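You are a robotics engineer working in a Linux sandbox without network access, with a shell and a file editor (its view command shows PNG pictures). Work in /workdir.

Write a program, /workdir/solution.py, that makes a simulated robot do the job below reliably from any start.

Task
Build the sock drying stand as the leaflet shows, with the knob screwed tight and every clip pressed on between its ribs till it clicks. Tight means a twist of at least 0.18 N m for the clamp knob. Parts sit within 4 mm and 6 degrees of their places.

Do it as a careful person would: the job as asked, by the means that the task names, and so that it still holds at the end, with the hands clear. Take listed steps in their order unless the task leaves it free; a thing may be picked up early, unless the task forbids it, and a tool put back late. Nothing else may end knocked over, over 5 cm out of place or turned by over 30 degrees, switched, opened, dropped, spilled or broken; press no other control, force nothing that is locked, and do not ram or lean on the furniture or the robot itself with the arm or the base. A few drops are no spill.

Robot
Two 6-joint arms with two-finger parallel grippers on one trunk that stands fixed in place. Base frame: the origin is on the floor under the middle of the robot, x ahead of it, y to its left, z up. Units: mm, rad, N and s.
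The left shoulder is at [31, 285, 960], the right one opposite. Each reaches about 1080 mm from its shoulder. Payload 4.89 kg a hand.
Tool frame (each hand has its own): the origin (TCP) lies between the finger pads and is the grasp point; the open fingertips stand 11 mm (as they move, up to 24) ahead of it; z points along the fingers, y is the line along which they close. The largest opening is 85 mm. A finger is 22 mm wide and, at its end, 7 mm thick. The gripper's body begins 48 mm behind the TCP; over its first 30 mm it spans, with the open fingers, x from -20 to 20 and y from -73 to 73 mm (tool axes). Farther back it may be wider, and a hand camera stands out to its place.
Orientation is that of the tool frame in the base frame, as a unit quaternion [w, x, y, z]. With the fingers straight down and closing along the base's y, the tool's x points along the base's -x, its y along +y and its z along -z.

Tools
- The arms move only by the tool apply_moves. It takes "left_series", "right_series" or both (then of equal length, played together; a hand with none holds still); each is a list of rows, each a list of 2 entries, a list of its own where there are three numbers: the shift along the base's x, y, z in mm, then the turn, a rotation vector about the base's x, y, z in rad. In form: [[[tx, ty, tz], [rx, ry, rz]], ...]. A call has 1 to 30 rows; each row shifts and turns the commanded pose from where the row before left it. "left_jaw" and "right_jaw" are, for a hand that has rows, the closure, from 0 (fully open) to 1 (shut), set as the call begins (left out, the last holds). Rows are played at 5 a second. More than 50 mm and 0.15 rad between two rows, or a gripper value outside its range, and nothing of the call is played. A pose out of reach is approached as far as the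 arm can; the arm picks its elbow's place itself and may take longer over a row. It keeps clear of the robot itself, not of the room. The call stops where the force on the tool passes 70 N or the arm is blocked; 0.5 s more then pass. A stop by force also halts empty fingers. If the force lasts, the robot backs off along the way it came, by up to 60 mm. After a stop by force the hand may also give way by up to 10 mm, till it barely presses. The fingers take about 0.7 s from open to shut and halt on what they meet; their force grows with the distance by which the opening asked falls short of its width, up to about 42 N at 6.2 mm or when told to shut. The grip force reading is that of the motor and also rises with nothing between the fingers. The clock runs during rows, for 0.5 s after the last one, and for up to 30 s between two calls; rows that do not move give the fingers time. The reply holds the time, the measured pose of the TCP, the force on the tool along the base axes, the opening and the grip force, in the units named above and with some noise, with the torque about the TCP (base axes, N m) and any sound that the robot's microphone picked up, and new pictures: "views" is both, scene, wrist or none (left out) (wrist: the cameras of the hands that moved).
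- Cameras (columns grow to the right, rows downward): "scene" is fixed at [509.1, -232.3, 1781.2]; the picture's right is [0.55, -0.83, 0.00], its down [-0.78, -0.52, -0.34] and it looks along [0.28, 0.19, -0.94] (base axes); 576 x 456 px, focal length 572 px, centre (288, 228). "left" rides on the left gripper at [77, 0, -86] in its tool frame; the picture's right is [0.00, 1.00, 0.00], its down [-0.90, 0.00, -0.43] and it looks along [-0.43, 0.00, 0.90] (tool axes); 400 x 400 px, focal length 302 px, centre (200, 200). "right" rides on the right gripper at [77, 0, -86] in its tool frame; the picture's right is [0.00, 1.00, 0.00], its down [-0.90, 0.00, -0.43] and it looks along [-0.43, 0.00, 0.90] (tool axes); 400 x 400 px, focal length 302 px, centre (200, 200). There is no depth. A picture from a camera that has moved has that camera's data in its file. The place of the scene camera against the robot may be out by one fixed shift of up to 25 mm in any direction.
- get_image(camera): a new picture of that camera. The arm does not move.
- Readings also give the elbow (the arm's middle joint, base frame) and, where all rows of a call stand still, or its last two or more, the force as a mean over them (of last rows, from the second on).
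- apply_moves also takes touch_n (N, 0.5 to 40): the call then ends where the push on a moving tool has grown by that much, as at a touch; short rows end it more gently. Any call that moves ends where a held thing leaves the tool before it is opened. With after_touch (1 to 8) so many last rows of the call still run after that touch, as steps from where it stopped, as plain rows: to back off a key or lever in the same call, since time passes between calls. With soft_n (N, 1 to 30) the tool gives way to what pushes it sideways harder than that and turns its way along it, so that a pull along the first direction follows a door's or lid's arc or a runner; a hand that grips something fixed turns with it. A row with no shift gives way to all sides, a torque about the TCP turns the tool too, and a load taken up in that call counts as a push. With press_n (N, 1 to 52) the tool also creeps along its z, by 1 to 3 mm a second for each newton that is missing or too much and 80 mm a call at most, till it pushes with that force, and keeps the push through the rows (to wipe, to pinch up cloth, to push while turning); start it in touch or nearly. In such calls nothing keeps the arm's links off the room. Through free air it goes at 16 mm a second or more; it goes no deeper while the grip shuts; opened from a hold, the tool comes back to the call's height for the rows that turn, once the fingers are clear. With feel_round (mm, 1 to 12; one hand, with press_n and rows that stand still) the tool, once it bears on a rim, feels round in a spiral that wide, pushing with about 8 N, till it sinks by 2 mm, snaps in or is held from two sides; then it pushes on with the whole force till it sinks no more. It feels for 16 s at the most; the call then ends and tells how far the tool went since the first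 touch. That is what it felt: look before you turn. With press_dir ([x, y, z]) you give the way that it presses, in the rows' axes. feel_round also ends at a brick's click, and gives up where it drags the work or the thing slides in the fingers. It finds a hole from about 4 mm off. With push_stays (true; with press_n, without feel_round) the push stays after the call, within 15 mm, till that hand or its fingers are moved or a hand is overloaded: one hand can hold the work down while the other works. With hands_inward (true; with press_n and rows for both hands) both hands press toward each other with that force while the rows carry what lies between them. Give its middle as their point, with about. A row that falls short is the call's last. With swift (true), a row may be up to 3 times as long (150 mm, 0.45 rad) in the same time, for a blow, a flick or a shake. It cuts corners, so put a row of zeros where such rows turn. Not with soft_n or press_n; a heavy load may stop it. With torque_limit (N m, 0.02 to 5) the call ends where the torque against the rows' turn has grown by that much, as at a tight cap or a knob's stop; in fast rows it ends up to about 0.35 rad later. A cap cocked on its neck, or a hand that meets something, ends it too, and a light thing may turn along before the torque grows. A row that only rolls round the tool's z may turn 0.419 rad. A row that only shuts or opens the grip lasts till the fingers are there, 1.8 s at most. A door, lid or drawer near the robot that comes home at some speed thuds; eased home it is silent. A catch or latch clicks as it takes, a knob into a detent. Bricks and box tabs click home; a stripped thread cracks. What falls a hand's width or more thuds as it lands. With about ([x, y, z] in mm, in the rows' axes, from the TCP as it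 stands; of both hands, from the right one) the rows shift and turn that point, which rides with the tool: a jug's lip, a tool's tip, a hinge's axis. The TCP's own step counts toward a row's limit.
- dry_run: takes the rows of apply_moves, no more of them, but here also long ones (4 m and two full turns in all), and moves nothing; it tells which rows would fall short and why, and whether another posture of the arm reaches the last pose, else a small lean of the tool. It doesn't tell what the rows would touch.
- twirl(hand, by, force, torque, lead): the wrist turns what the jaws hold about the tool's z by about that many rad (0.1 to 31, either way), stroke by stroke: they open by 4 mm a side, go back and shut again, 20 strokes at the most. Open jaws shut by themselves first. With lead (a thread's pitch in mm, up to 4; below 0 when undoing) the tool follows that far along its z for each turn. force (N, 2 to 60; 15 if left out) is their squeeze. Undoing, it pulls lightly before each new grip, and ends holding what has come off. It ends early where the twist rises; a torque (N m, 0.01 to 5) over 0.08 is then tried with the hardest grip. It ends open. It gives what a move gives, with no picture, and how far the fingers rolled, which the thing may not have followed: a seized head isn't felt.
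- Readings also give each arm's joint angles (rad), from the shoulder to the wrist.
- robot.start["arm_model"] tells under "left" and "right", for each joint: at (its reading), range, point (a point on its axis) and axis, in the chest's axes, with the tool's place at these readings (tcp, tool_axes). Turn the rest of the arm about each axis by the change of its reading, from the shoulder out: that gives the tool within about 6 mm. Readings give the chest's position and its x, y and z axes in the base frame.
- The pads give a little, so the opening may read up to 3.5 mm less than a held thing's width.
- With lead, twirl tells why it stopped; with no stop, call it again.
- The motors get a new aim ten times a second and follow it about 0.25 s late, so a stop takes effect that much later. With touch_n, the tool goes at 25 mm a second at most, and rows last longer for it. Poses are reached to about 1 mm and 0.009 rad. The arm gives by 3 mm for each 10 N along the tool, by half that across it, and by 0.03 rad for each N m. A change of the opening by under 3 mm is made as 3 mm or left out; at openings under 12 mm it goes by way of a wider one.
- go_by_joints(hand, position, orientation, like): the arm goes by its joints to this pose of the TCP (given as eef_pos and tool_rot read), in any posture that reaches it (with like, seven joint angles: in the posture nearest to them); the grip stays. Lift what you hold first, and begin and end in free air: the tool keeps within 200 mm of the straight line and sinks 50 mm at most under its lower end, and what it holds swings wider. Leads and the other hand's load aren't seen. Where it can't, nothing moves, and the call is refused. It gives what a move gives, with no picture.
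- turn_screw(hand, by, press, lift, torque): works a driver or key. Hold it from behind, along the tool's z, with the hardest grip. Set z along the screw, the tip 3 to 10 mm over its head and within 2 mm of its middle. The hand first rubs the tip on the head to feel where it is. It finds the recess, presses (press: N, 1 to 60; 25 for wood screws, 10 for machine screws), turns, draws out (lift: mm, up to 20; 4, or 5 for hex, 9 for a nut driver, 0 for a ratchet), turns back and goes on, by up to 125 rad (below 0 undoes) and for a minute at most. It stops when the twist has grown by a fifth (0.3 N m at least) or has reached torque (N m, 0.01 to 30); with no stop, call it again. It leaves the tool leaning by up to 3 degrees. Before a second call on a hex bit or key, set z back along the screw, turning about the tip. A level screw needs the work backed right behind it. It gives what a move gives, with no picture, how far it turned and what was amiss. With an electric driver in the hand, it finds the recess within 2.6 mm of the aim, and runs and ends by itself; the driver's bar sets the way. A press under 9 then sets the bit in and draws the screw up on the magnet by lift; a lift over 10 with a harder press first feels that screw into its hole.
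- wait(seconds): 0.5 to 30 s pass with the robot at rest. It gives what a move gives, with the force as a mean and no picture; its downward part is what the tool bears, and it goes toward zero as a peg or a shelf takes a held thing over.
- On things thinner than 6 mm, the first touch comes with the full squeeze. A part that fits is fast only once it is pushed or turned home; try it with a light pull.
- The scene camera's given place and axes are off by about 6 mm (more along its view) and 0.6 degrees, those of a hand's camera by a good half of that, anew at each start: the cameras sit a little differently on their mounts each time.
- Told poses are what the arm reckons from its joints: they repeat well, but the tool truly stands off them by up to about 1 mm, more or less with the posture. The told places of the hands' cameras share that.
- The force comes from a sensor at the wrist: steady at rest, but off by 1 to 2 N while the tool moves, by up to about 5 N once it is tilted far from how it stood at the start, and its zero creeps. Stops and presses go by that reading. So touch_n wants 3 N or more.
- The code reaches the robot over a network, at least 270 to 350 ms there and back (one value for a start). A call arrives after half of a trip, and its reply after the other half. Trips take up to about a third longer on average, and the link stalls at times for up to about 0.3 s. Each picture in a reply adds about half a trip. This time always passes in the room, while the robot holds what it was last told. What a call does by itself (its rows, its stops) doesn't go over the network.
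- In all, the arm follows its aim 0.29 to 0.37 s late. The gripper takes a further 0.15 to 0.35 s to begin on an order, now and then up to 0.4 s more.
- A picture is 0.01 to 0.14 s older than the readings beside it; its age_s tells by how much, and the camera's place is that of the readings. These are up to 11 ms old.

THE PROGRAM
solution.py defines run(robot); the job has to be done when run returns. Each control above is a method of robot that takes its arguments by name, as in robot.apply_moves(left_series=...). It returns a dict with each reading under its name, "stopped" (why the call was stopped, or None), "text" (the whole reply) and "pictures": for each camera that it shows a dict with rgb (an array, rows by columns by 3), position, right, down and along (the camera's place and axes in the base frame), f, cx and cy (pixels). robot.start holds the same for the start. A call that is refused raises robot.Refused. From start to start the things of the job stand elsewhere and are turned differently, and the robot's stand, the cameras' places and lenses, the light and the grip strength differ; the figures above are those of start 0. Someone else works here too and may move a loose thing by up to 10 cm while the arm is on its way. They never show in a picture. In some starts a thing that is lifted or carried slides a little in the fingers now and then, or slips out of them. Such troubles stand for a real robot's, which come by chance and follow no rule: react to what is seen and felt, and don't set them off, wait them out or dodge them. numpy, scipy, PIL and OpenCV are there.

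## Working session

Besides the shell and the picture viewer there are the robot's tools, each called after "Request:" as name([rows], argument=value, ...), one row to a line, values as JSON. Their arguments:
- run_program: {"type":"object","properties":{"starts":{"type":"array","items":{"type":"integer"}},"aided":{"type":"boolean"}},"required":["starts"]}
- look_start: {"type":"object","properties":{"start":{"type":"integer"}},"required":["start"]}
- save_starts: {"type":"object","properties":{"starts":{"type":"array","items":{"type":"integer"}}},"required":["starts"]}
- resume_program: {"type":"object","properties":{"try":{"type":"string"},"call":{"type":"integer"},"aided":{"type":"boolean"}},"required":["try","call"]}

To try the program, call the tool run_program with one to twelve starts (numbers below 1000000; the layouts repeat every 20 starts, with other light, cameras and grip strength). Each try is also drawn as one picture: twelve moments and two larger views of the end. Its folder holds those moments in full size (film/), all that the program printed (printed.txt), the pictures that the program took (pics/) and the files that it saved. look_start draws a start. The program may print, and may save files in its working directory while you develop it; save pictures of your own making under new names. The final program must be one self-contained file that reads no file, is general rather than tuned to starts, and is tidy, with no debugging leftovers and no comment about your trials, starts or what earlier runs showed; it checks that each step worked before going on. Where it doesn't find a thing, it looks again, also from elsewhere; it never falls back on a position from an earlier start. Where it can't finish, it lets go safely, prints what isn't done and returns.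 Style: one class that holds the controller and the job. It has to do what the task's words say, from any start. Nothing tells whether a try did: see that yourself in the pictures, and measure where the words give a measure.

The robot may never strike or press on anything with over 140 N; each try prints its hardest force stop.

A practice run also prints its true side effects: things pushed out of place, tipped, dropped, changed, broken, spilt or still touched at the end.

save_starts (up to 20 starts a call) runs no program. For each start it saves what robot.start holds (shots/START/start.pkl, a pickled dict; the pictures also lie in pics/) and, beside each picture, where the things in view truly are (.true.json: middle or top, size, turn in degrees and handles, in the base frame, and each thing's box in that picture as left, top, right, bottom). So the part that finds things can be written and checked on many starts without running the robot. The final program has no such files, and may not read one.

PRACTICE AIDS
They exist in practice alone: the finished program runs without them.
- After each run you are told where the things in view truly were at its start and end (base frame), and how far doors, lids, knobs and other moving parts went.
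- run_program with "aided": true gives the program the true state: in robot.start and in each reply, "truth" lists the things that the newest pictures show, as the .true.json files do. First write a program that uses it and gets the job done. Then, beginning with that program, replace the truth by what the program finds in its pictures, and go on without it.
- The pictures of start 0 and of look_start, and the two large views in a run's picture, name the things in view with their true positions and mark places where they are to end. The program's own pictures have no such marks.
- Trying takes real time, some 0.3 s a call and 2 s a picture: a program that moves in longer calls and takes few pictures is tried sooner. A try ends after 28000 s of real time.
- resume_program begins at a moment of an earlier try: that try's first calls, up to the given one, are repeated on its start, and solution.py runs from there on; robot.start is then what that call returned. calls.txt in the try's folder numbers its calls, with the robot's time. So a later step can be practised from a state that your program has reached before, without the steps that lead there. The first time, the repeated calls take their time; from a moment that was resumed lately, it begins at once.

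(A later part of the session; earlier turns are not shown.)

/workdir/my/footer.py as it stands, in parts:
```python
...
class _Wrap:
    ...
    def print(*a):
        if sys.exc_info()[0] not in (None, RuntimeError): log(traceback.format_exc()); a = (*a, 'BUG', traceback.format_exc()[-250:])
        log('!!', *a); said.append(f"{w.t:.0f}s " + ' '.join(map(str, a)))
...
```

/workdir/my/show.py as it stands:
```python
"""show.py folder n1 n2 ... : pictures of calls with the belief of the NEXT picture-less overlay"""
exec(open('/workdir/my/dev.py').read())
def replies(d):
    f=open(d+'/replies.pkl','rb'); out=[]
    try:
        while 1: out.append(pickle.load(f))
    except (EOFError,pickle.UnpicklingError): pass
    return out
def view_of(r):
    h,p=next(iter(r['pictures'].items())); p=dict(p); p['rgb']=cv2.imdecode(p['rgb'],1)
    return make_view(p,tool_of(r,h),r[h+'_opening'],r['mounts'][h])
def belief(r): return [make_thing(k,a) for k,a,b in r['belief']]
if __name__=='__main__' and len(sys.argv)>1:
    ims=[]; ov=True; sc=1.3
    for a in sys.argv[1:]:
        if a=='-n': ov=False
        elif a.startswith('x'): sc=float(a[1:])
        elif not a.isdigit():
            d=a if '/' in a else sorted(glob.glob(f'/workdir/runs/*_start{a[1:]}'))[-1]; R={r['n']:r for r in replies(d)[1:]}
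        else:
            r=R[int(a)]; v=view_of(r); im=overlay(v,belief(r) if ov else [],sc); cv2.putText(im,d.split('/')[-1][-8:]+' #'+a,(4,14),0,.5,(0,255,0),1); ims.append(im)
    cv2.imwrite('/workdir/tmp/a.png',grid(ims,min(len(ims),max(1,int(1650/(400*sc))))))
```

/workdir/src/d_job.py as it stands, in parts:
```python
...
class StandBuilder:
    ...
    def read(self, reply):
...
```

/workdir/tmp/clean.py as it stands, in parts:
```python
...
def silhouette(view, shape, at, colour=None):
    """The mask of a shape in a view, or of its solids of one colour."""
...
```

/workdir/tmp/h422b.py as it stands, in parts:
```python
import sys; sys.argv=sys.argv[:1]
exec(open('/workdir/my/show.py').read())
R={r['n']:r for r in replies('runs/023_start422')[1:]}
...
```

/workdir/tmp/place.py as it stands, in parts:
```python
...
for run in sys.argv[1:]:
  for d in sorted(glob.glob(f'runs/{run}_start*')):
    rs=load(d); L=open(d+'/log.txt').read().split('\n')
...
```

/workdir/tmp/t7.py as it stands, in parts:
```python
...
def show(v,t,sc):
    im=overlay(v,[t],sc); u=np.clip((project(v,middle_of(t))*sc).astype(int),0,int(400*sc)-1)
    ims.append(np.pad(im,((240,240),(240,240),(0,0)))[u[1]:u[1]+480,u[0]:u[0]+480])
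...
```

View /workdir/tmp/a.png

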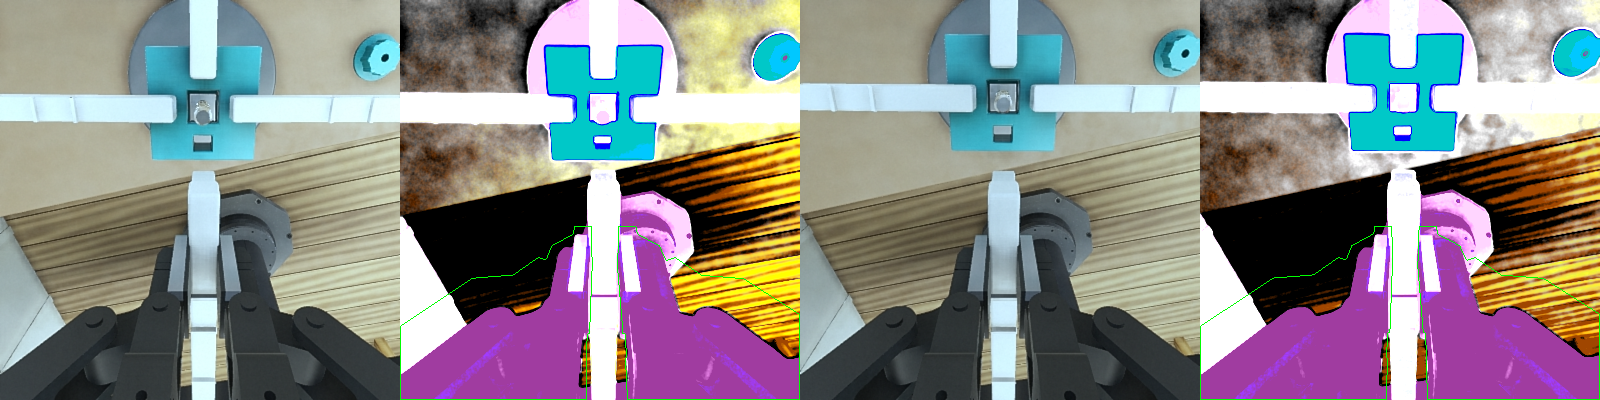

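```bash
cd /workdir && export OPENBLAS_NUM_THREADS=1 && cat > my/ref.py <<'E'
"""ref.py RUNS : collects, for every recorded view, a thinned picture with masks -> tmp/ref_RUN.pkl"""
import sys; runs=sys.argv[1].split(','); sys.argv=sys.argv[:1]
exec(open('/workdir/my/show.py').read().split("if __name__")[0])
import multiprocessing
colour_maps=lambda rgb,on: on
def work(d):
    out=[]
    for r in replies(d)[1:]:
        if not r.get('pictures') or 'belief' not in r: continue
        v=view_of(r); on=v.maps; h=next(iter(r['pictures']))
        cover=silhouette(v,v.gripper.shape,v.gripper.pose); grip=cover.copy()
        B=[t for t in belief(r) if t.kind!='wall']
        for t in B: cover|=silhouette(v,t.shape,t.pose)
        free=on&(cv2.dilate(cover,np.ones((15,15),np.uint8))==0)
        rgb=cv2.GaussianBlur(v.rgb,(0,0),0.6)[2::5,2::5]
        out.append(dict(d=d[-12:],n=r['n'],h=h,rgb=rgb.astype(np.float16),on=on[2::5,2::5],free=free[2::5,2::5],grip=grip[2::5,2::5]>0,known=len(B)>14))
    return out
for run in runs:
    with multiprocessing.Pool(2) as p: O=sum(p.map(work,sorted(glob.glob(f'runs/{run}_start*'))),[])
    pickle.dump(O,open(f'tmp/ref_{run}.pkl','wb')); print(run,len(O))
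E
ls runs | cut -c1-3 | uniq -c | tr '\n' ' '; time python my/ref.py 010,011,012,013,014,015,016,017,018,021,023 2>&1 | tail -12; df -h . | tail -1
```

```text
      1 002       1 003       1 004       1 005       6 006       3 007      12 008      12 009      12 010      12 016      12 017      12 018       1 019       1 020      12 021      12 022      12 023 010 993
011 0
012 0
013 0
014 0
015 0
016 1007
017 1235
018 1548
021 1004
023 980
/dev/vda        252G  9.2G   72G  12% /
real	0m22.012s
user	0m37.033s
sys	0m2.765s
```

```bash
cd /workdir; ls; ls src my tmp | head -150 | tr '\n' ' '; wc -l src/*.py; cat build.sh; cat my/ref.py
```

```text
__pycache__
build.sh
my
pics
runs
shots
solution.py
src
start0
tmp
my: a.png all.sh b.png base.py cases.py colour.py cshow.py dev.py drops.py e1.py e2.py e3.py e4.py e5.py footer.py held.py heldscore.py hyp.py hyp2.py ins.py job.py layouts.pkl lean.py lg.py lights.py mock.py mont.py moves.py pix.py pix2.py rect.py ref.py s0.png scenes0.png scenes1.png scenes2.png scenes3.png score.py sh.sh show.py stest.py sub.py survey.py tb.py tb2.py tb3.py tfind.py tr.py  src: a_geom.py b_vision.py c_plan.py d_job.py  tmp: a.png areas.py b.png b343.py c0.txt c1.py c1.txt cal1.py cal2.py cases009.pkl cases010.pkl cases016.pkl clean.py clips.py clips2.py clk.py cmd1.py colour.pkl dbg.py dbg2.py e.py e1.py e2.py e3.py e4.py e5.py e6.py e7.py e8.py ed.py ed1.py ed2.py ed3.py ed4.py ed5.py ed6.py ed7.py ed8.py ed9.py feat.pkl final_022.py foot.pkl foot1.py foot2.py foot3.py foot4.py foot_held.pkl h422.py h422b.py held.pkl heldO.pkl hf.py hs.py hyparm.pkl hypblue.pkl hyphub.pkl hypknob.pkl hyppole.pkl hypyellow.pkl k.py k2.py m0_0 m0_1 m0_11 m0_2 m11_2 m12_0 m12_1 m12_2 m12_20 m12_3 m12_4 m13_1 m14_0 m14_1 m14_2 m14_21 m15_1 m16_1 m17_0 m17_1 m17_2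 m17_22 m1_0 m1_1 m1_12 m1_2 m1_3 m2_0 m2_1 m2_13 m2_2 m3_0    213 src/a_geom.py
   481 src/b_vision.py
   363 src/c_plan.py
   961 src/d_job.py
  2018 total
#!/bin/sh
# usage: build.sh [dev]
cd /workdir; cat src/[a-d]_*.py > tmp/clean.py
if [ "$1" = dev ]; then cat tmp/clean.py my/footer.py > solution.py; else cp tmp/clean.py solution.py; fi
python3 -m py_compile solution.py && wc -l solution.py
"""ref.py RUNS : collects, for every recorded view, a thinned picture with masks -> tmp/ref_RUN.pkl"""
import sys; runs=sys.argv[1].split(','); sys.argv=sys.argv[:1]
exec(open('/workdir/my/show.py').read().split("if __name__")[0])
colour_maps=lambda rgb,on: on
def work(d):
    out=[]
    for r in replies(d)[1:]:
        if not r.get('pictures') or 'belief' not in r: continue
        v=view_of(r); on=v.maps; h=next(iter(r['pictures']))
        cover=silhouette(v,v.gripper.shape,v.gripper.pose); grip=cover.copy()
        B=[t for t in belief(r) if t.kind!='wall']
        for t in B: cover|=silhouette(v,t.shape,t.pose)
        free=on&(cv2.dilate(cover,np.ones((15,15),np.uint8))==0)
        rgb=cv2.GaussianBlur(v.rgb,(0,0),0.6)[2::5,2::5]
        out.append(dict(d=d[-12:],n=r['n'],h=h,rgb=rgb.astype(np.float16),on=on[2::5,2::5],free=free[2::5,2::5],grip=grip[2::5,2::5]>0,known=len(B)>14))
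    return out
for run in runs:
    with multiprocessing.Pool(2) as p: O=sum(p.map(work,sorted(glob.glob(f'runs/{run}_start*'))),[])
    pickle.dump(O,open(f'tmp/ref_{run}.pkl','wb')); print(run,len(O))
```

```bash
cd /workdir; cat src/b_vision.py
```

```text
# ---------------------------------------------------------------------------- vision

# How far a fit may shift (mm) and turn (rad) a thing from where it is thought to be.
ON_TABLE = (15, 15, 0.05, 1e-3, 1e-3, 0.3)
SEEN_BEFORE = (2.5, 2.5, 0.05, 1e-3, 1e-3, 0.04)
AS_GRASPED = (1.0, 0.3, 0.5, 0.003, 0.01, 0.003)
SLID = (2, 0.3, 2, 0.003, 0.02, 0.003)
SWUNG = (5, 0.3, 5, 0.003, 0.15, 0.003)
SQUARED = (15, 15, 0.05, 1e-3, 1e-3, 2e-3)
OFFERED = (2, 2, 0.7, 0.005, 0.005, 0.02)
FREELY, IN_DEPTH, ASKANT = (15, 15, 5, 0.2, 0.2, 0.3), (1, 1, 20, 0.05, 0.05, 0.05), (2, 2, 0.05, 0.02, 0.02, 0.02)

TABLE_MIDDLE = make_shape([("brown", box((x, x + 80), (y, y + 140), (TABLE - 1, TABLE)))
                           for x in range(660, 1050, 80) for y in range(-420, 550, 140)])
PADS = make_shape([("dark", np.array([(x, side * y, z) for y in (42.5, 44.5) for x, z in
                                      ((11, -27), (11, 7.5), (8.5, 10), (-8.5, 10), (-11, 7.5), (-11, -27))]))
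                   for side in (1, -1)])


def rest(kind, rotation, headings, period=2 * np.pi, usual=True, lift=0.0):
    """One way for a thing to lie on a level top, at evenly spread headings."""
    return Record(usual=usual, poses=[pose(lift * Z, Z * period * k / headings) @ lying(kind, rotation)
                                      for k in range(headings)])


def clip_rests(kind):
    return [rest(kind, 0 * X, 12, np.pi), rest(kind, QUARTER * Y, 24),
            rest(kind, np.pi * X, 12, np.pi, usual=False), rest(kind, QUARTER * X, 24, usual=False),
            rest(kind, 113 * DEGREE * X, 24, usual=False)]


RESTS = dict(
    foot=[rest("foot", 0 * X, 6, QUARTER)],
    batten=[rest("batten", 0 * X, 24, np.pi)],
    hub=[rest("hub", 0 * X, 9, QUARTER), rest("hub", QUARTER * X, 12, np.pi, usual=False)],
    pole=[rest("pole", QUARTER * Y, 72)],
    knob=[rest("knob", 0 * X, 3, QUARTER / 2), rest("knob", np.pi * X, 1, usual=False),
          rest("knob", turn(-111 * DEGREE * X) @ turn(QUARTER / 4 * Z), 18, usual=False)],
    arm=[rest("arm", QUARTER * X, 48), rest("arm", -QUARTER * X, 48), rest("arm", 8.9 * DEGREE * Y, 48),
         rest("arm", np.pi * X, 48, usual=False)],
    blue=clip_rests("blue"), yellow=clip_rests("yellow"))
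ACROSS_BATTEN = rest("arm", 0 * X, 48, lift=-20)
LEAST_AREA = dict(foot=6000, batten=2000, hub=900, pole=1100, knob=450, arm=550, blue=300, yellow=300)
SUPPORTS = dict(batten=BATTEN_TOP, foot=DISC_TOP)


def ramp(values, low, high):
    return np.clip((values - low) / (high - low), 0, 1)


def colour_maps(rgb, on_table):
    """How far each pixel is of each colour (0 to 1), with the table's brown as the reference."""
    log = np.log(cv2.GaussianBlur(rgb, (0, 0), 0.6) + 4)
    red, blue, light = log[..., 0] - log[..., 1], log[..., 2] - log[..., 1], log.mean(2)
    glare = ramp(log.max(2), 5.2, 5.4)      # there the colours fade, and the cast with them
    burnt = ramp(log[..., 2], 5.47, 5.52)   # there blue and teal look the same
    raw_red, pale_bluish = red, ramp(blue + 0.15 * red, 0.015, 0.05)
    pale_yellow = glare * ramp(-blue - 3 * np.maximum(red, 0), 0.03, 0.09)
    table = np.array([0.2, -0.26, 5.0])
    brown = (red > 0.03) & (blue < -0.05) & (blue > -0.6) & (light > 4.2)
    brown &= on_table | ((brown & on_table).sum() < 2000)
    for _ in range(2):
        if brown.sum() > 2000:
            table = np.array([np.median(values[brown]) for values in (red, blue, light)])
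        brown &= (red > table[0] - 0.08) & (blue < table[1] + 0.09)
    gain = 0.46 / np.clip(table[0] - table[1] + 0.12, 0.28, 0.46)    # in a strong light all colours are paler
    red, blue, light = gain * (red - table[0]) + 0.2, gain * (blue - table[1]) - 0.26, light - table[2]
    warmth, yellowness = (red - blue) / 0.46, -1.3 * red - blue
    lit, pale_cool = ramp(light, -1.5, -1.1), glare * ramp(-np.maximum(red, raw_red), 0.04, 0.1)
    cool = np.maximum(ramp(-red, 0.1, 0.22) * lit, pale_cool)
    bluish = (1 - glare) * ramp((blue + 0.26) / np.maximum(0.2 - red, 0.05), 0.45, 0.58) + glare * pale_bluish
    neutral = ramp(warmth, 0.7, 0.45) * (1 - cool) * (1 - pale_yellow)
    lighter = light + 0.3 * warmth
    return dict(
        blue=np.maximum(ramp(blue - red, 0.1, 0.28) * lit, pale_cool) * np.maximum(bluish, burnt),
        teal=cool * (1 - bluish),
        yellow=np.maximum(ramp(yellowness, 0.24, 0.4) * ramp(-blue, 0.3, 0.45) * lit, pale_yellow),
        white=neutral * (0.6 * ramp(lighter, -0.3, -0.1) + 0.4 * ramp(lighter, 0.1, 0.25)), steel=neutral,
        grey=neutral * ramp(warmth, 0.55, 0.3) * ramp(light, 0.45, 0.25),
        tan=(ramp(yellowness + 0.4 * np.maximum(light, 0), 0.08, 0.16)
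             * ramp(warmth, 0.5, 0.7) * ramp(light, -0.4, -0.2)),
        dark=ramp(light, -0.3, -0.7))


def make_view(picture, tool, opening, mount):
    """A hand camera's picture; mount is what that camera's told place lacks, in tool axes."""
    rgb = np.asarray(picture["rgb"], np.float32)
    view = Record(
        rgb=rgb, size=rgb.shape[:2], focal=picture["f"],
        eye=np.array(picture["position"], float) + tool[:3, :3] @ mount,
        axes=np.array([picture[name] for name in ("right", "down", "along")], float),
        centre=np.array([picture["cx"], picture["cy"]]) - 0.5,
        gripper=Record(shape=gripper_shape(round(opening)), pose=tool))
    view.maps = colour_maps(rgb, silhouette(view, TABLE_MIDDLE, np.eye(4)) > 0)
    return view


def project(view, points):
    local = (points - view.eye) @ view.axes.T
    return view.centre + view.focal * local[..., :2] / np.maximum(local[..., 2:], 5)


def in_view(view, point):
    return np.abs(project(view, point) - view.centre).max() < 0.5 * view.size[0]


def rays(view, pixels):
    return unit((pixels - view.centre) / view.focal @ view.axes[:2] + view.axes[2])


def at_height(view, pixels, z):
    """Where the rays of these pixels come down to a height."""
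    along = rays(view, pixels)
    return view.eye + along * (z - view.eye[2]) / np.minimum(along[..., 2:], -0.05)


def sample(image, pixels):
    """An image's values between its pixels, at an array of rows of places."""
    pixels = pixels.astype(np.float32)
    return cv2.remap(image, pixels[..., 0], pixels[..., 1], cv2.INTER_LINEAR, borderMode=cv2.BORDER_REPLICATE)


def silhouette(view, shape, at, colour=None):
    """The mask of a shape in a view, or of its solids of one colour."""
    mask = np.zeros(view.size, np.uint8)
    pixels = np.round(np.clip(project(view, placed(at, shape.corners)), -3000, 3000) * 16).astype(np.int32)
    for corners, own_colour in zip(np.split(pixels, shape.splits), shape.colours):
        if colour in (None, own_colour):
            cv2.fillConvexPoly(mask, cv2.convexHull(corners), 1, shift=4)
    return mask


def first_hits(view, pixels, things):
    """The distance, the colour and the thing's index of what the ray of each pixel meets first."""
    along = rays(view, pixels)
    depth, colour, owner = np.full(len(along), np.inf), np.full(len(along), "", "U8"), np.full(len(along), -1)
    for index, thing in enumerate(things):
        way = middle_of(thing) - view.eye
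        near = np.nonzero(way @ way - np.maximum(along @ way, 0) ** 2 < thing.shape.radius ** 2)[0]
        if len(near):
            planes = thing.shape.planes
            slope = planes[..., :3] @ (along[near] @ thing.pose[:3, :3]).T + 1e-9
            reach = -(planes @ np.append(placed(inverse(thing.pose), view.eye), 1))[..., None] / slope
            enter = np.where(slope < 0, reach, 0).max(1)
            enter[enter >= np.where(slope > 0, reach, np.inf).min(1)] = np.inf
            nearer = enter.min(0) < depth[near]
            hit = near[nearer]
            depth[hit], owner[hit] = enter.min(0)[nearer], index
            colour[hit] = thing.shape.colours[enter.argmin(0)[nearer]]
    return depth, colour, owner


def outline(view, thing, others):
    """Points along those edges of a thing that should show, with their outward normals in the view."""
    edges = thing.shape.edges
    eye = np.append(placed(inverse(thing.pose), view.eye), 1)
    a, b, near = project(view, placed(thing.pose, [edges.a, edges.b, edges.near]))
    shows = ((edges.first @ eye > 0) != (edges.second @ eye > 0)) & ~np.isin(edges.colour, ("mirror", "steel"))
    if thing.shape is SHAPES["pole"] and thing.pose[2, 0] > -0.9:
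        shows &= edges.colour != "white"    # the polished pole looks white only where it faces up
    counts = np.where(shows, np.clip((norm(b - a, axis=1) - 1) // 2.5, 0, 70), 0).astype(int)
    edge = np.repeat(np.arange(len(counts)), counts)
    share = (np.arange(len(edge)) - (np.cumsum(counts) - counts)[edge] + 1) / (counts[edge] + 1)
    points = placed(thing.pose, edges.a[edge] + share[:, None] * (edges.b - edges.a)[edge])
    pixels, normals = project(view, points), unit((b - a)[edge][:, ::-1] * (1, -1))
    normals *= np.sign(((pixels - near[edge]) * normals).sum(1))[:, None]
    colours, rim = edges.colour[edge], edges.rim[edge]
    depth, colour, owner = (values.reshape(2, -1) for values in first_hits(
        view, np.vstack([pixels - normals, pixels + 2 * normals]), [thing, *others]))
    keep = ((owner[0] == 0) & (colour[0] == colours) & (rim | (colour[1] != colours))
            & (depth[1] > norm(points - view.eye, axis=1) - 4)
            & (np.minimum(pixels, np.array(view.size[::-1]) - 1 - pixels).min(1) > 3))
    return points[keep], pixels[keep], normals[keep], colours[keep], rim[keep]


def outlines(view, things, others):
    """The outlines of several things, which may hide one another, as one."""
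    parts = [outline(view, thing, without(things, thing) + others) for thing in things]
    return Record(**dict(zip(("points", "pixels", "normals", "colours", "rim"), map(np.concatenate, zip(*parts)))))


def edge_offsets(view, line, reach):
    """How far out along each normal the picture's edge lies (px), and how clear it is (0 to 1)."""
    steps = np.arange(-reach - 2, reach + 2.1, 0.5)
    spots = line.pixels[:, None] + steps[:, None] * line.normals[:, None]
    aside = 0.6 * (line.normals[:, ::-1] * (1, -1))[:, None]
    rgb = (sample(view.rgb, spots + aside) + sample(view.rgb, spots - aside)) / 2
    within = np.zeros(spots.shape[:2])
    for colour in set(line.colours):
        within[line.colours == colour] = sample(view.maps[colour], spots[line.colours == colour])
    if line.rim.any():
        light = rgb[line.rim].mean(2)
        within[line.rim] *= ramp(light / (np.percentile(light * within[line.rim], 75) + 1), 0.55, 0.85)
    slope = norm(rgb[:, 5:-3] - rgb[:, 3:-5], axis=2)
    leaves = np.clip(within[:, :-8] - within[:, 8:], 0, 1)
    steps = steps[4:-4]
    merit = np.sqrt(slope) * (0.1 + leaves) * (1 - 0.4 * (steps / reach) ** 2)
    merit[:, 1:-1] *= (slope[:, 1:-1] >= slope[:, :-2]) & (slope[:, 1:-1] >= slope[:, 2:])
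    best, row = merit[:, 1:-1].argmax(1) + 1, np.arange(len(merit))
    before, peak, after = (slope[row, best + k] for k in (-1, 0, 1))
    offsets = steps[best] + 0.25 * (after - before) / np.maximum(2 * peak - before - after, 1e-3)
    return offsets, ramp(peak, 3, 12) * (0.15 + 0.85 * leaves[row, best]) * (merit[row, best] > 0)


def fit(view, things, others, spread, frame=None, reaches=(7, 4, 2.5, 2), start=np.eye(4)):
    """Moves things as one body onto the picture's edges, as far as spread allows in frame's axes.

    Gives that motion, the number of edge points, the share of them that found their edge,
    and the least such share among those that face one way.
    """
    frame = pose(middle_of(things[0])) if frame is None else frame
    stiffness = np.diag(1 / np.array([*spread, 0.4]) ** 2)
    change, motion = np.append(start[:3, 3], [*turn_between(np.eye(4), start), 0]), frame @ start @ inverse(frame)
    for reach in reaches:
        line = outlines(view, [Record(shape=thing.shape, pose=motion @ thing.pose) for thing in things], others)
        if len(line.points) < 8:
            return Record(motion=np.eye(4), count=0, share=0.0, weakest=0.0)
        offsets, clarity = edge_offsets(view, line, reach)
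        wanted, points = (line.pixels * line.normals).sum(1) + offsets, placed(inverse(motion), line.points)
        for scale in reach * np.array([1, 0.5, 0.3, 0.3]):
            world = placed(motion, points)
            pixels = project(view, world)
            misses = wanted - (pixels * line.normals).sum(1) - change[6]
            lean = ((pixels - view.centre) * line.normals).sum(1, keepdims=True)
            pull = ((view.focal * line.normals @ view.axes[:2] - lean * view.axes[2])
                    / ((world - view.eye) @ view.axes[2])[:, None])
            slopes = np.column_stack([pull @ frame[:3, :3], np.cross(world - frame[:3, 3], pull) @ frame[:3, :3],
                                      np.ones(len(pull))])
            weighted = slopes.T * (0.7 * clarity / (1 + (misses / scale) ** 2))
            change += np.linalg.solve(weighted @ slopes + stiffness, weighted @ misses - stiffness @ change)
            motion = frame @ pose(change[:3], change[3:6]) @ inverse(frame)
    found, weights = ramp(clarity, 0.1, 0.4) * ramp(np.abs(misses), 1.6, 0.8), 1 + 2 * line.rim
    facing = (line.normals @ drum(1, (0,), 36)[:18, :2].T) ** 8
    return Record(motion=motion, count=len(found), share=np.average(found, weights=weights),
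                  weakest=((found @ facing + 1) / (facing.sum(0) + 1)).min())


def best_fit(view, things, others, spread, frame, starts, reaches=(12, 7, 4, 2.5, 2)):
    """The best of the fits from where the things are thought to be and from further starts."""
    best = fit(view, things, others, spread, frame, reaches)
    for start in starts:
        if best.share > 0.8 and best.weakest > 0.6:
            break
        result = fit(view, things, others, spread, frame, reaches, start)
        if result.share + result.weakest > best.share + best.weakest + 0.1 and result.count > best.count / 2:
            best = result
    return best


def mount_error(view):
    """What a camera's told place lacks (tool axes), from where it sees its open fingers' pads."""
    tool = view.gripper.pose
    result = best_fit(view, [Record(shape=PADS, pose=tool)], [], (6, 6, 6, 1e-3, 1e-3, 1e-3), tool,
                      map(pose, box((-4, 4), (-3, 3), (-6, 6))), (14, 8, 4, 2, 2))
    return -(inverse(tool) @ result.motion @ tool)[:3, 3], result.share


def evidence(view, kind, others):
    """For each colour of a kind: 1 where a pixel has it, -1 where not, 0 where other things may be."""
    hidden = silhouette(view, view.gripper.shape, view.gripper.pose)
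    for other in others:
        if other.kind not in (*SUPPORTS, "wall"):
            hidden |= silhouette(view, other.shape, other.pose)
    weight = 1 - cv2.dilate(hidden, np.ones((5, 5), np.uint8)).astype(np.float32)
    doubt = np.max([view.maps[colour] for colour in ("blue", "yellow", "teal", "white", "steel", "dark")], 0)
    if kind == "batten":    # white arms may lie across it
        weight[cv2.dilate(view.maps["white"], np.ones((5, 5), np.uint8)) > 0.5] *= 0.01
    return {colour: weight * (view.maps[colour] - (1 - view.maps[colour]) * (1 - 0.7 * doubt))
            for colour in set(SHAPES[kind].colours) - {"mirror"}}


def support_under(point, others, margin=0.0):
    """The batten or the foot, if one of them lies under a point."""
    for other in others:
        if other.kind in SUPPORTS and distance_to(other, [(*point[:2], TABLE + 0.01)])[0] < margin:
            return other
    return None


def guesses(view, kind, maps, pixel, others, again=True):
    """For each way of resting, the poses near a pixel whose silhouettes cover the most evidence."""
    shape, spot = SHAPES[kind], at_height(view, pixel, TABLE + 12)
    rests = [(None, way) for way in RESTS[kind]]
    support = support_under(spot, others, 0.7 * shape.radius) if kind not in SUPPORTS else None
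    if support:
        rests += [(support, way) for way in RESTS[kind]]
        rests += [(support, ACROSS_BATTEN)] * (kind == "arm" and support.kind == "batten")
    axes = tool_axes(unit(spot - view.eye), unit(np.cross(spot - view.eye, view.axes[0]))).T
    per_mm, half = min(0.7, 50 / shape.radius), 1.1 * shape.radius
    small, large = (Record(eye=view.eye, axes=axes, focal=per_mm * norm(spot - view.eye),
                           size=(2 * reach + 1,) * 2, centre=np.full(2, reach))
                    for reach in (int(half * per_mm), int(1.8 * half * per_mm)))
    grid = project(view, view.eye + 100 * rays(large, np.indices(large.size)[::-1].transpose(1, 2, 0)))
    seen = np.minimum(grid, np.array(view.size[::-1]) - 1 - grid).min(2) >= 0
    windows = {colour: sample(cv2.GaussianBlur(values, (3, 3), 0), grid) * seen for colour, values in maps.items()}
    kept = []
    for support, way in rests:
        scored = []
        for at in way.poses:
            middle = placed(at, shape.middle) + (SUPPORTS[support.kind] * Z if support else 0)
            at = shifted(at, at_height(view, pixel, middle[2]) - placed(at, shape.middle))
            scores = sum(cv2.matchTemplate(window, silhouette(small, shape, at, colour).astype(np.float32),
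                                           cv2.TM_CCORR) for colour, window in windows.items())
            _, score, _, corner = cv2.minMaxLoc(scores)
            place = at_height(large, corner + small.centre, middle[2])
            if kind in SUPPORTS or support_under(place, others) is support:
                scored.append((score, way.usual, shifted(at, place - placed(at, shape.middle))))
        chosen = []
        for option in sorted(scored, key=lambda option: -option[0]):
            differs = all(norm(turn_between(option[2], other[2])) > 0.6 for other in chosen)
            if len(way.poses) < 7 or differs and len(chosen) < 2:
                chosen.append(option)
        kept += chosen
    best, _, at = max(kept, key=lambda option: option[0], default=(0, True, pose(spot - shape.middle)))
    if again and apart(placed(at, shape.middle), spot) > 25:    # the silhouettes hold only near the pixel
        return guesses(view, kind, maps, project(view, placed(at, shape.middle)), others, False)
    return [(usual, at) for score, usual, at in kept if score > 0.55 * best]


def settled(view, thing, others):
    """The pose in which a long part, seen in a level one, comes to rest on what lies under it."""
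    at, slopes = thing.pose, np.linspace(-0.4, 0.4, 161)
    pixel = project(view, middle_of(thing))
    along = unit(at[:3, thing.shape.half.argmax()] * (1, 1, 0))
    ground = [other for other in others if other.kind in COUNTS and not other.base]
    for _ in range(3):
        middle, points = placed(at, thing.shape.middle), placed(at, part_points(thing.kind))
        overhead = Record(eye=middle + 1e6 * Z, axes=np.array([X, -Y, -Z]), focal=1e6, centre=0)
        heights = np.maximum(overhead.eye[2] - first_hits(overhead, project(overhead, points), ground)[0], TABLE)
        lifts = (heights - points[:, 2] - np.outer(slopes, (points - middle) @ along)).max(1)
        at = (pose(at_height(view, pixel, middle[2] + lifts.min()), slopes[lifts.argmin()] * np.cross(along, Z))
              @ pose(-middle) @ at)
    return at


def unsettled(views, thing, others):
    """The pose of a part that may lie on others, fitted freely to one view and in depth to the next."""
    thing, first = make_thing(thing.kind, thing.pose), views[0]
    for view, spread in zip([*views[:2], first], (FREELY, IN_DEPTH, ASKANT)[:2 * len(views) - 1]):
        ray = unit(middle_of(thing) - first.eye)
        frame = pose(middle_of(thing), tool_axes(ray, unit(np.cross(ray, first.axes[0]))))
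        thing.pose = fit(view, [thing], [view.gripper, *others], spread, frame, (14, 8, 4, 2.5)).motion @ thing.pose
    return thing.pose


def coverage(view, maps, thing, others, spot):
    """The evidence that a thing's silhouette covers, all that it could, and what it explains, in square mm at a spot.

    Also gives the share of its surroundings that has its colours too.
    """
    mask, scale = silhouette(view, thing.shape, thing.pose), norm(spot - view.eye) / view.focal
    pixels = np.argwhere(mask)[:, ::-1]
    stride = 1 + len(pixels) // 3000
    pixels = pixels[::stride]
    _, colours, owner = first_hits(view, pixels, [thing, *others])
    values = np.concatenate([maps[colour][tuple(pixels[(colours == colour) & (owner == 0)].T[::-1])]
                             for colour in maps])
    gaps, alike = cv2.distanceTransform(1 - mask, cv2.DIST_L2, 3) * scale, np.max(list(maps.values()), 0).clip(0)
    areas = np.array([stride * values.sum(), stride * np.abs(values).sum(), alike[gaps <= 2].sum()]) * scale ** 2
    around = alike[(gaps > 3) & (gaps < 12)]
    return *areas, around.sum() / max(len(around), 1)


def judge(views, all_maps, kind, others, spot, at):
    """Fits a guess to the first view and weighs it against the evidence and the edges of them all."""
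    thing, areas, edges = make_thing(kind, at), [], np.zeros(2)
    for view, maps in zip(views, all_maps):
        if view is views[0]:
            result = fit(view, [thing], [view.gripper, *others], ON_TABLE)
            thing.pose = at = result.motion @ at
        else:
            result = fit(view, [thing], [view.gripper, *others], SEEN_BEFORE, reaches=(5, 2.5, 2))
            at = result.motion @ thing.pose
        areas.append(coverage(view, maps, make_thing(kind, at), others, spot))
        edges += result.count * np.array([result.share, 1])
    thing.covered, seen, thing.explained, _ = np.sum(areas, 0)
    thing.share = edges[0] / max(edges[1], 1)
    thing.fair = (thing.covered > (0.7 if kind in SUPPORTS else 0.35) * seen and areas[0][1] > LEAST_AREA[kind]
                  and thing.share > (0.7 if kind == "arm" and areas[0][3] > 0.35 else 0.5))
    return thing


def identify(views, kind, others, pixel, fallen, doubted):
    """The thing of a kind that best explains what lies at a pixel of the first view, or None."""
    first, spot = views[0], at_height(views[0], pixel, TABLE + 12)
    all_maps = [evidence(view, kind, others) for view in views]
    weigh = functools.partial(judge, views, all_maps, kind, others, spot)
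    levels = [(weigh(at), 1 if usual else 0.97 if fallen else 0.8)
              for usual, at in guesses(first, kind, all_maps[0], pixel, others)]
    judged = list(levels)
    if fallen and kind in ("pole", "arm"):    # what has been dropped may lean on something
        judged += [(weigh(at), odds) for level, odds in levels
                   if np.abs((at := settled(first, level, others)) - level.pose).max() > 2]
    if fallen and kind not in SUPPORTS and not any(thing.fair and thing.share > 0.85 for thing, _ in judged):
        for level, odds in levels:
            thing = weigh(unsettled(views, level, others))
            if thing.share > 0.7 and -4 < placed(thing.pose, thing.shape.corners)[:, 2].min() - TABLE < 50:
                judged.append((thing, 0.7 * odds))
    fair = [(thing, odds * 0.85 ** repeats(thing.pose, doubted)) for thing, odds in judged if thing.fair]
    most = max((thing.explained for thing, _ in fair), default=0)
    weight = 3.5 if kind == "arm" else 0    # only the small peg tells an arm's ends apart
    scores = [(thing.covered - weight * (most - thing.explained)) * thing.share ** 2 * odds for thing, odds in fair]
    return fair[np.argmax(scores)][0] if fair else None


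def seeds(view, maps, kind):
    """The middles of the patches where a kind may lie, each with its promise and its mask."""
    mask = (np.max([maps[colour] for colour in maps if colour != "steel"], 0) > 0.3).astype(np.uint8)
    if kind == "pole":    # its colours blend where they meet
        mask = cv2.morphologyEx(mask, cv2.MORPH_CLOSE, np.ones((5, 5), np.uint8))
    unseen = np.pad(np.abs(list(maps.values())).max(0)[2:-2, 2:-2] < 1e-6, 2, constant_values=True)
    unseen = cv2.dilate(unseen.astype(np.uint8), np.ones((5, 5), np.uint8))
    count, labels, stats, middles = cv2.connectedComponentsWithStats(mask)
    cut = np.bincount(labels[unseen > 0], minlength=count)
    for label in range(1, count):
        spot = at_height(view, middles[label], TABLE + 12)
        area = stats[label, cv2.CC_STAT_AREA] * (norm(spot - view.eye) / view.focal) ** 2
        if area > LEAST_AREA[kind] and 540 < spot[0] < 1230 and abs(spot[1]) < 720:
            patch = labels == label
            if kind != "pole" or (maps["teal"][patch] > 0.3).sum() > 15:
                promise = min(area / LEAST_AREA[kind], 3) - cut[label] / 10 - norm(middles[label] - view.centre) / 200
                yield promise, middles[label], patch


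def find(views, kind, others, count, near=None, doubted=()):
    """Finds up to so many things of a kind, besides the others, that lie at rest in the views.

    A thing that is sought near a point may have fallen there; the doubted poses count for less.
    """
    def thing_at(first, pixel, known):
        spot = at_height(first, pixel, TABLE + 12)
        seeing = [first] + [view for view in without(views, first) if in_view(view, spot)]
        return identify(seeing, kind, others + known, pixel, near is not None, doubted)

    found, sources, rejected = [], [], [np.zeros(view.size, bool) for view in views]
    for _ in range(count + 3 + 2 * len(views)):
        if len(found) == count:
            break
        options = []
        for index, view in enumerate(views):
            for promise, pixel, patch in seeds(view, evidence(view, kind, others + found), kind):
                way = 0 if near is None else norm(at_height(view, pixel, near[2]) - near)
                if rejected[index][patch].mean() < 0.5:
                    options.append((promise - way / 5, index, pixel, patch))
        if not options:
            break
        _, index, pixel, patch = max(options, key=lambda option: option[0])
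        thing = thing_at(views[index], pixel, found)
        if thing:
            found.append(thing)
            sources.append(views[index])
        else:
            rejected[index] |= patch
    for k, (thing, view) in enumerate(zip(found, sources)):    # one found later may have passed for a bit of this one
        if any(distance_to(later, placed(thing.pose, part_points(kind))).min() < 30 for later in found[k + 1:]):
            found[k] = thing_at(view, project(view, middle_of(thing)), without(found, thing)) or thing
    return found


def find_leaflet(views):
    """The leaflet, from the longest straight white edge that faces the robot; views look away from it."""
    points = []
    for view in views:
        free = cv2.dilate(silhouette(view, view.gripper.shape, view.gripper.pose), np.ones((9, 9), np.uint8)) == 0
        pale = view.maps["steel"] > 0.5
        rows, columns = np.nonzero(pale[1:] & ~pale[:-1] & free[1:])
        points.append(at_height(view, np.column_stack([columns, rows + 1.0]), TABLE)[:, :2])
    points = np.unique(np.round(np.vstack(points) / 3) * 3, axis=0)
    points = points[(points[:, 0] > 800) & (points[:, 0] < 1200) & (np.abs(points[:, 1]) < 650)]
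    best, most = None, 50
    for heading in np.arange(-45, 46) * DEGREE:
        depth, side = (points @ turn(heading * Z)[:2, :2]).T
        cells = np.histogram2d(depth, side, (np.arange(300, 1500, 3), np.arange(-1400, 1400, 4)))[0]
        cells = cv2.dilate((cells > 0).astype(np.float32), np.ones((3, 1), np.uint8))
        votes = cv2.GaussianBlur(cv2.boxFilter(cells, -1, (105, 1), normalize=False), (9, 3), 0)
        _, score, _, (column, row) = cv2.minMaxLoc(votes)
        if score > most:
            best, most = pose(rotation=heading * Z) @ pose((301.5 + 3 * row, 4 * column - 1398, TABLE)), score
    return None if best is None else make_thing("leaflet", best)
```

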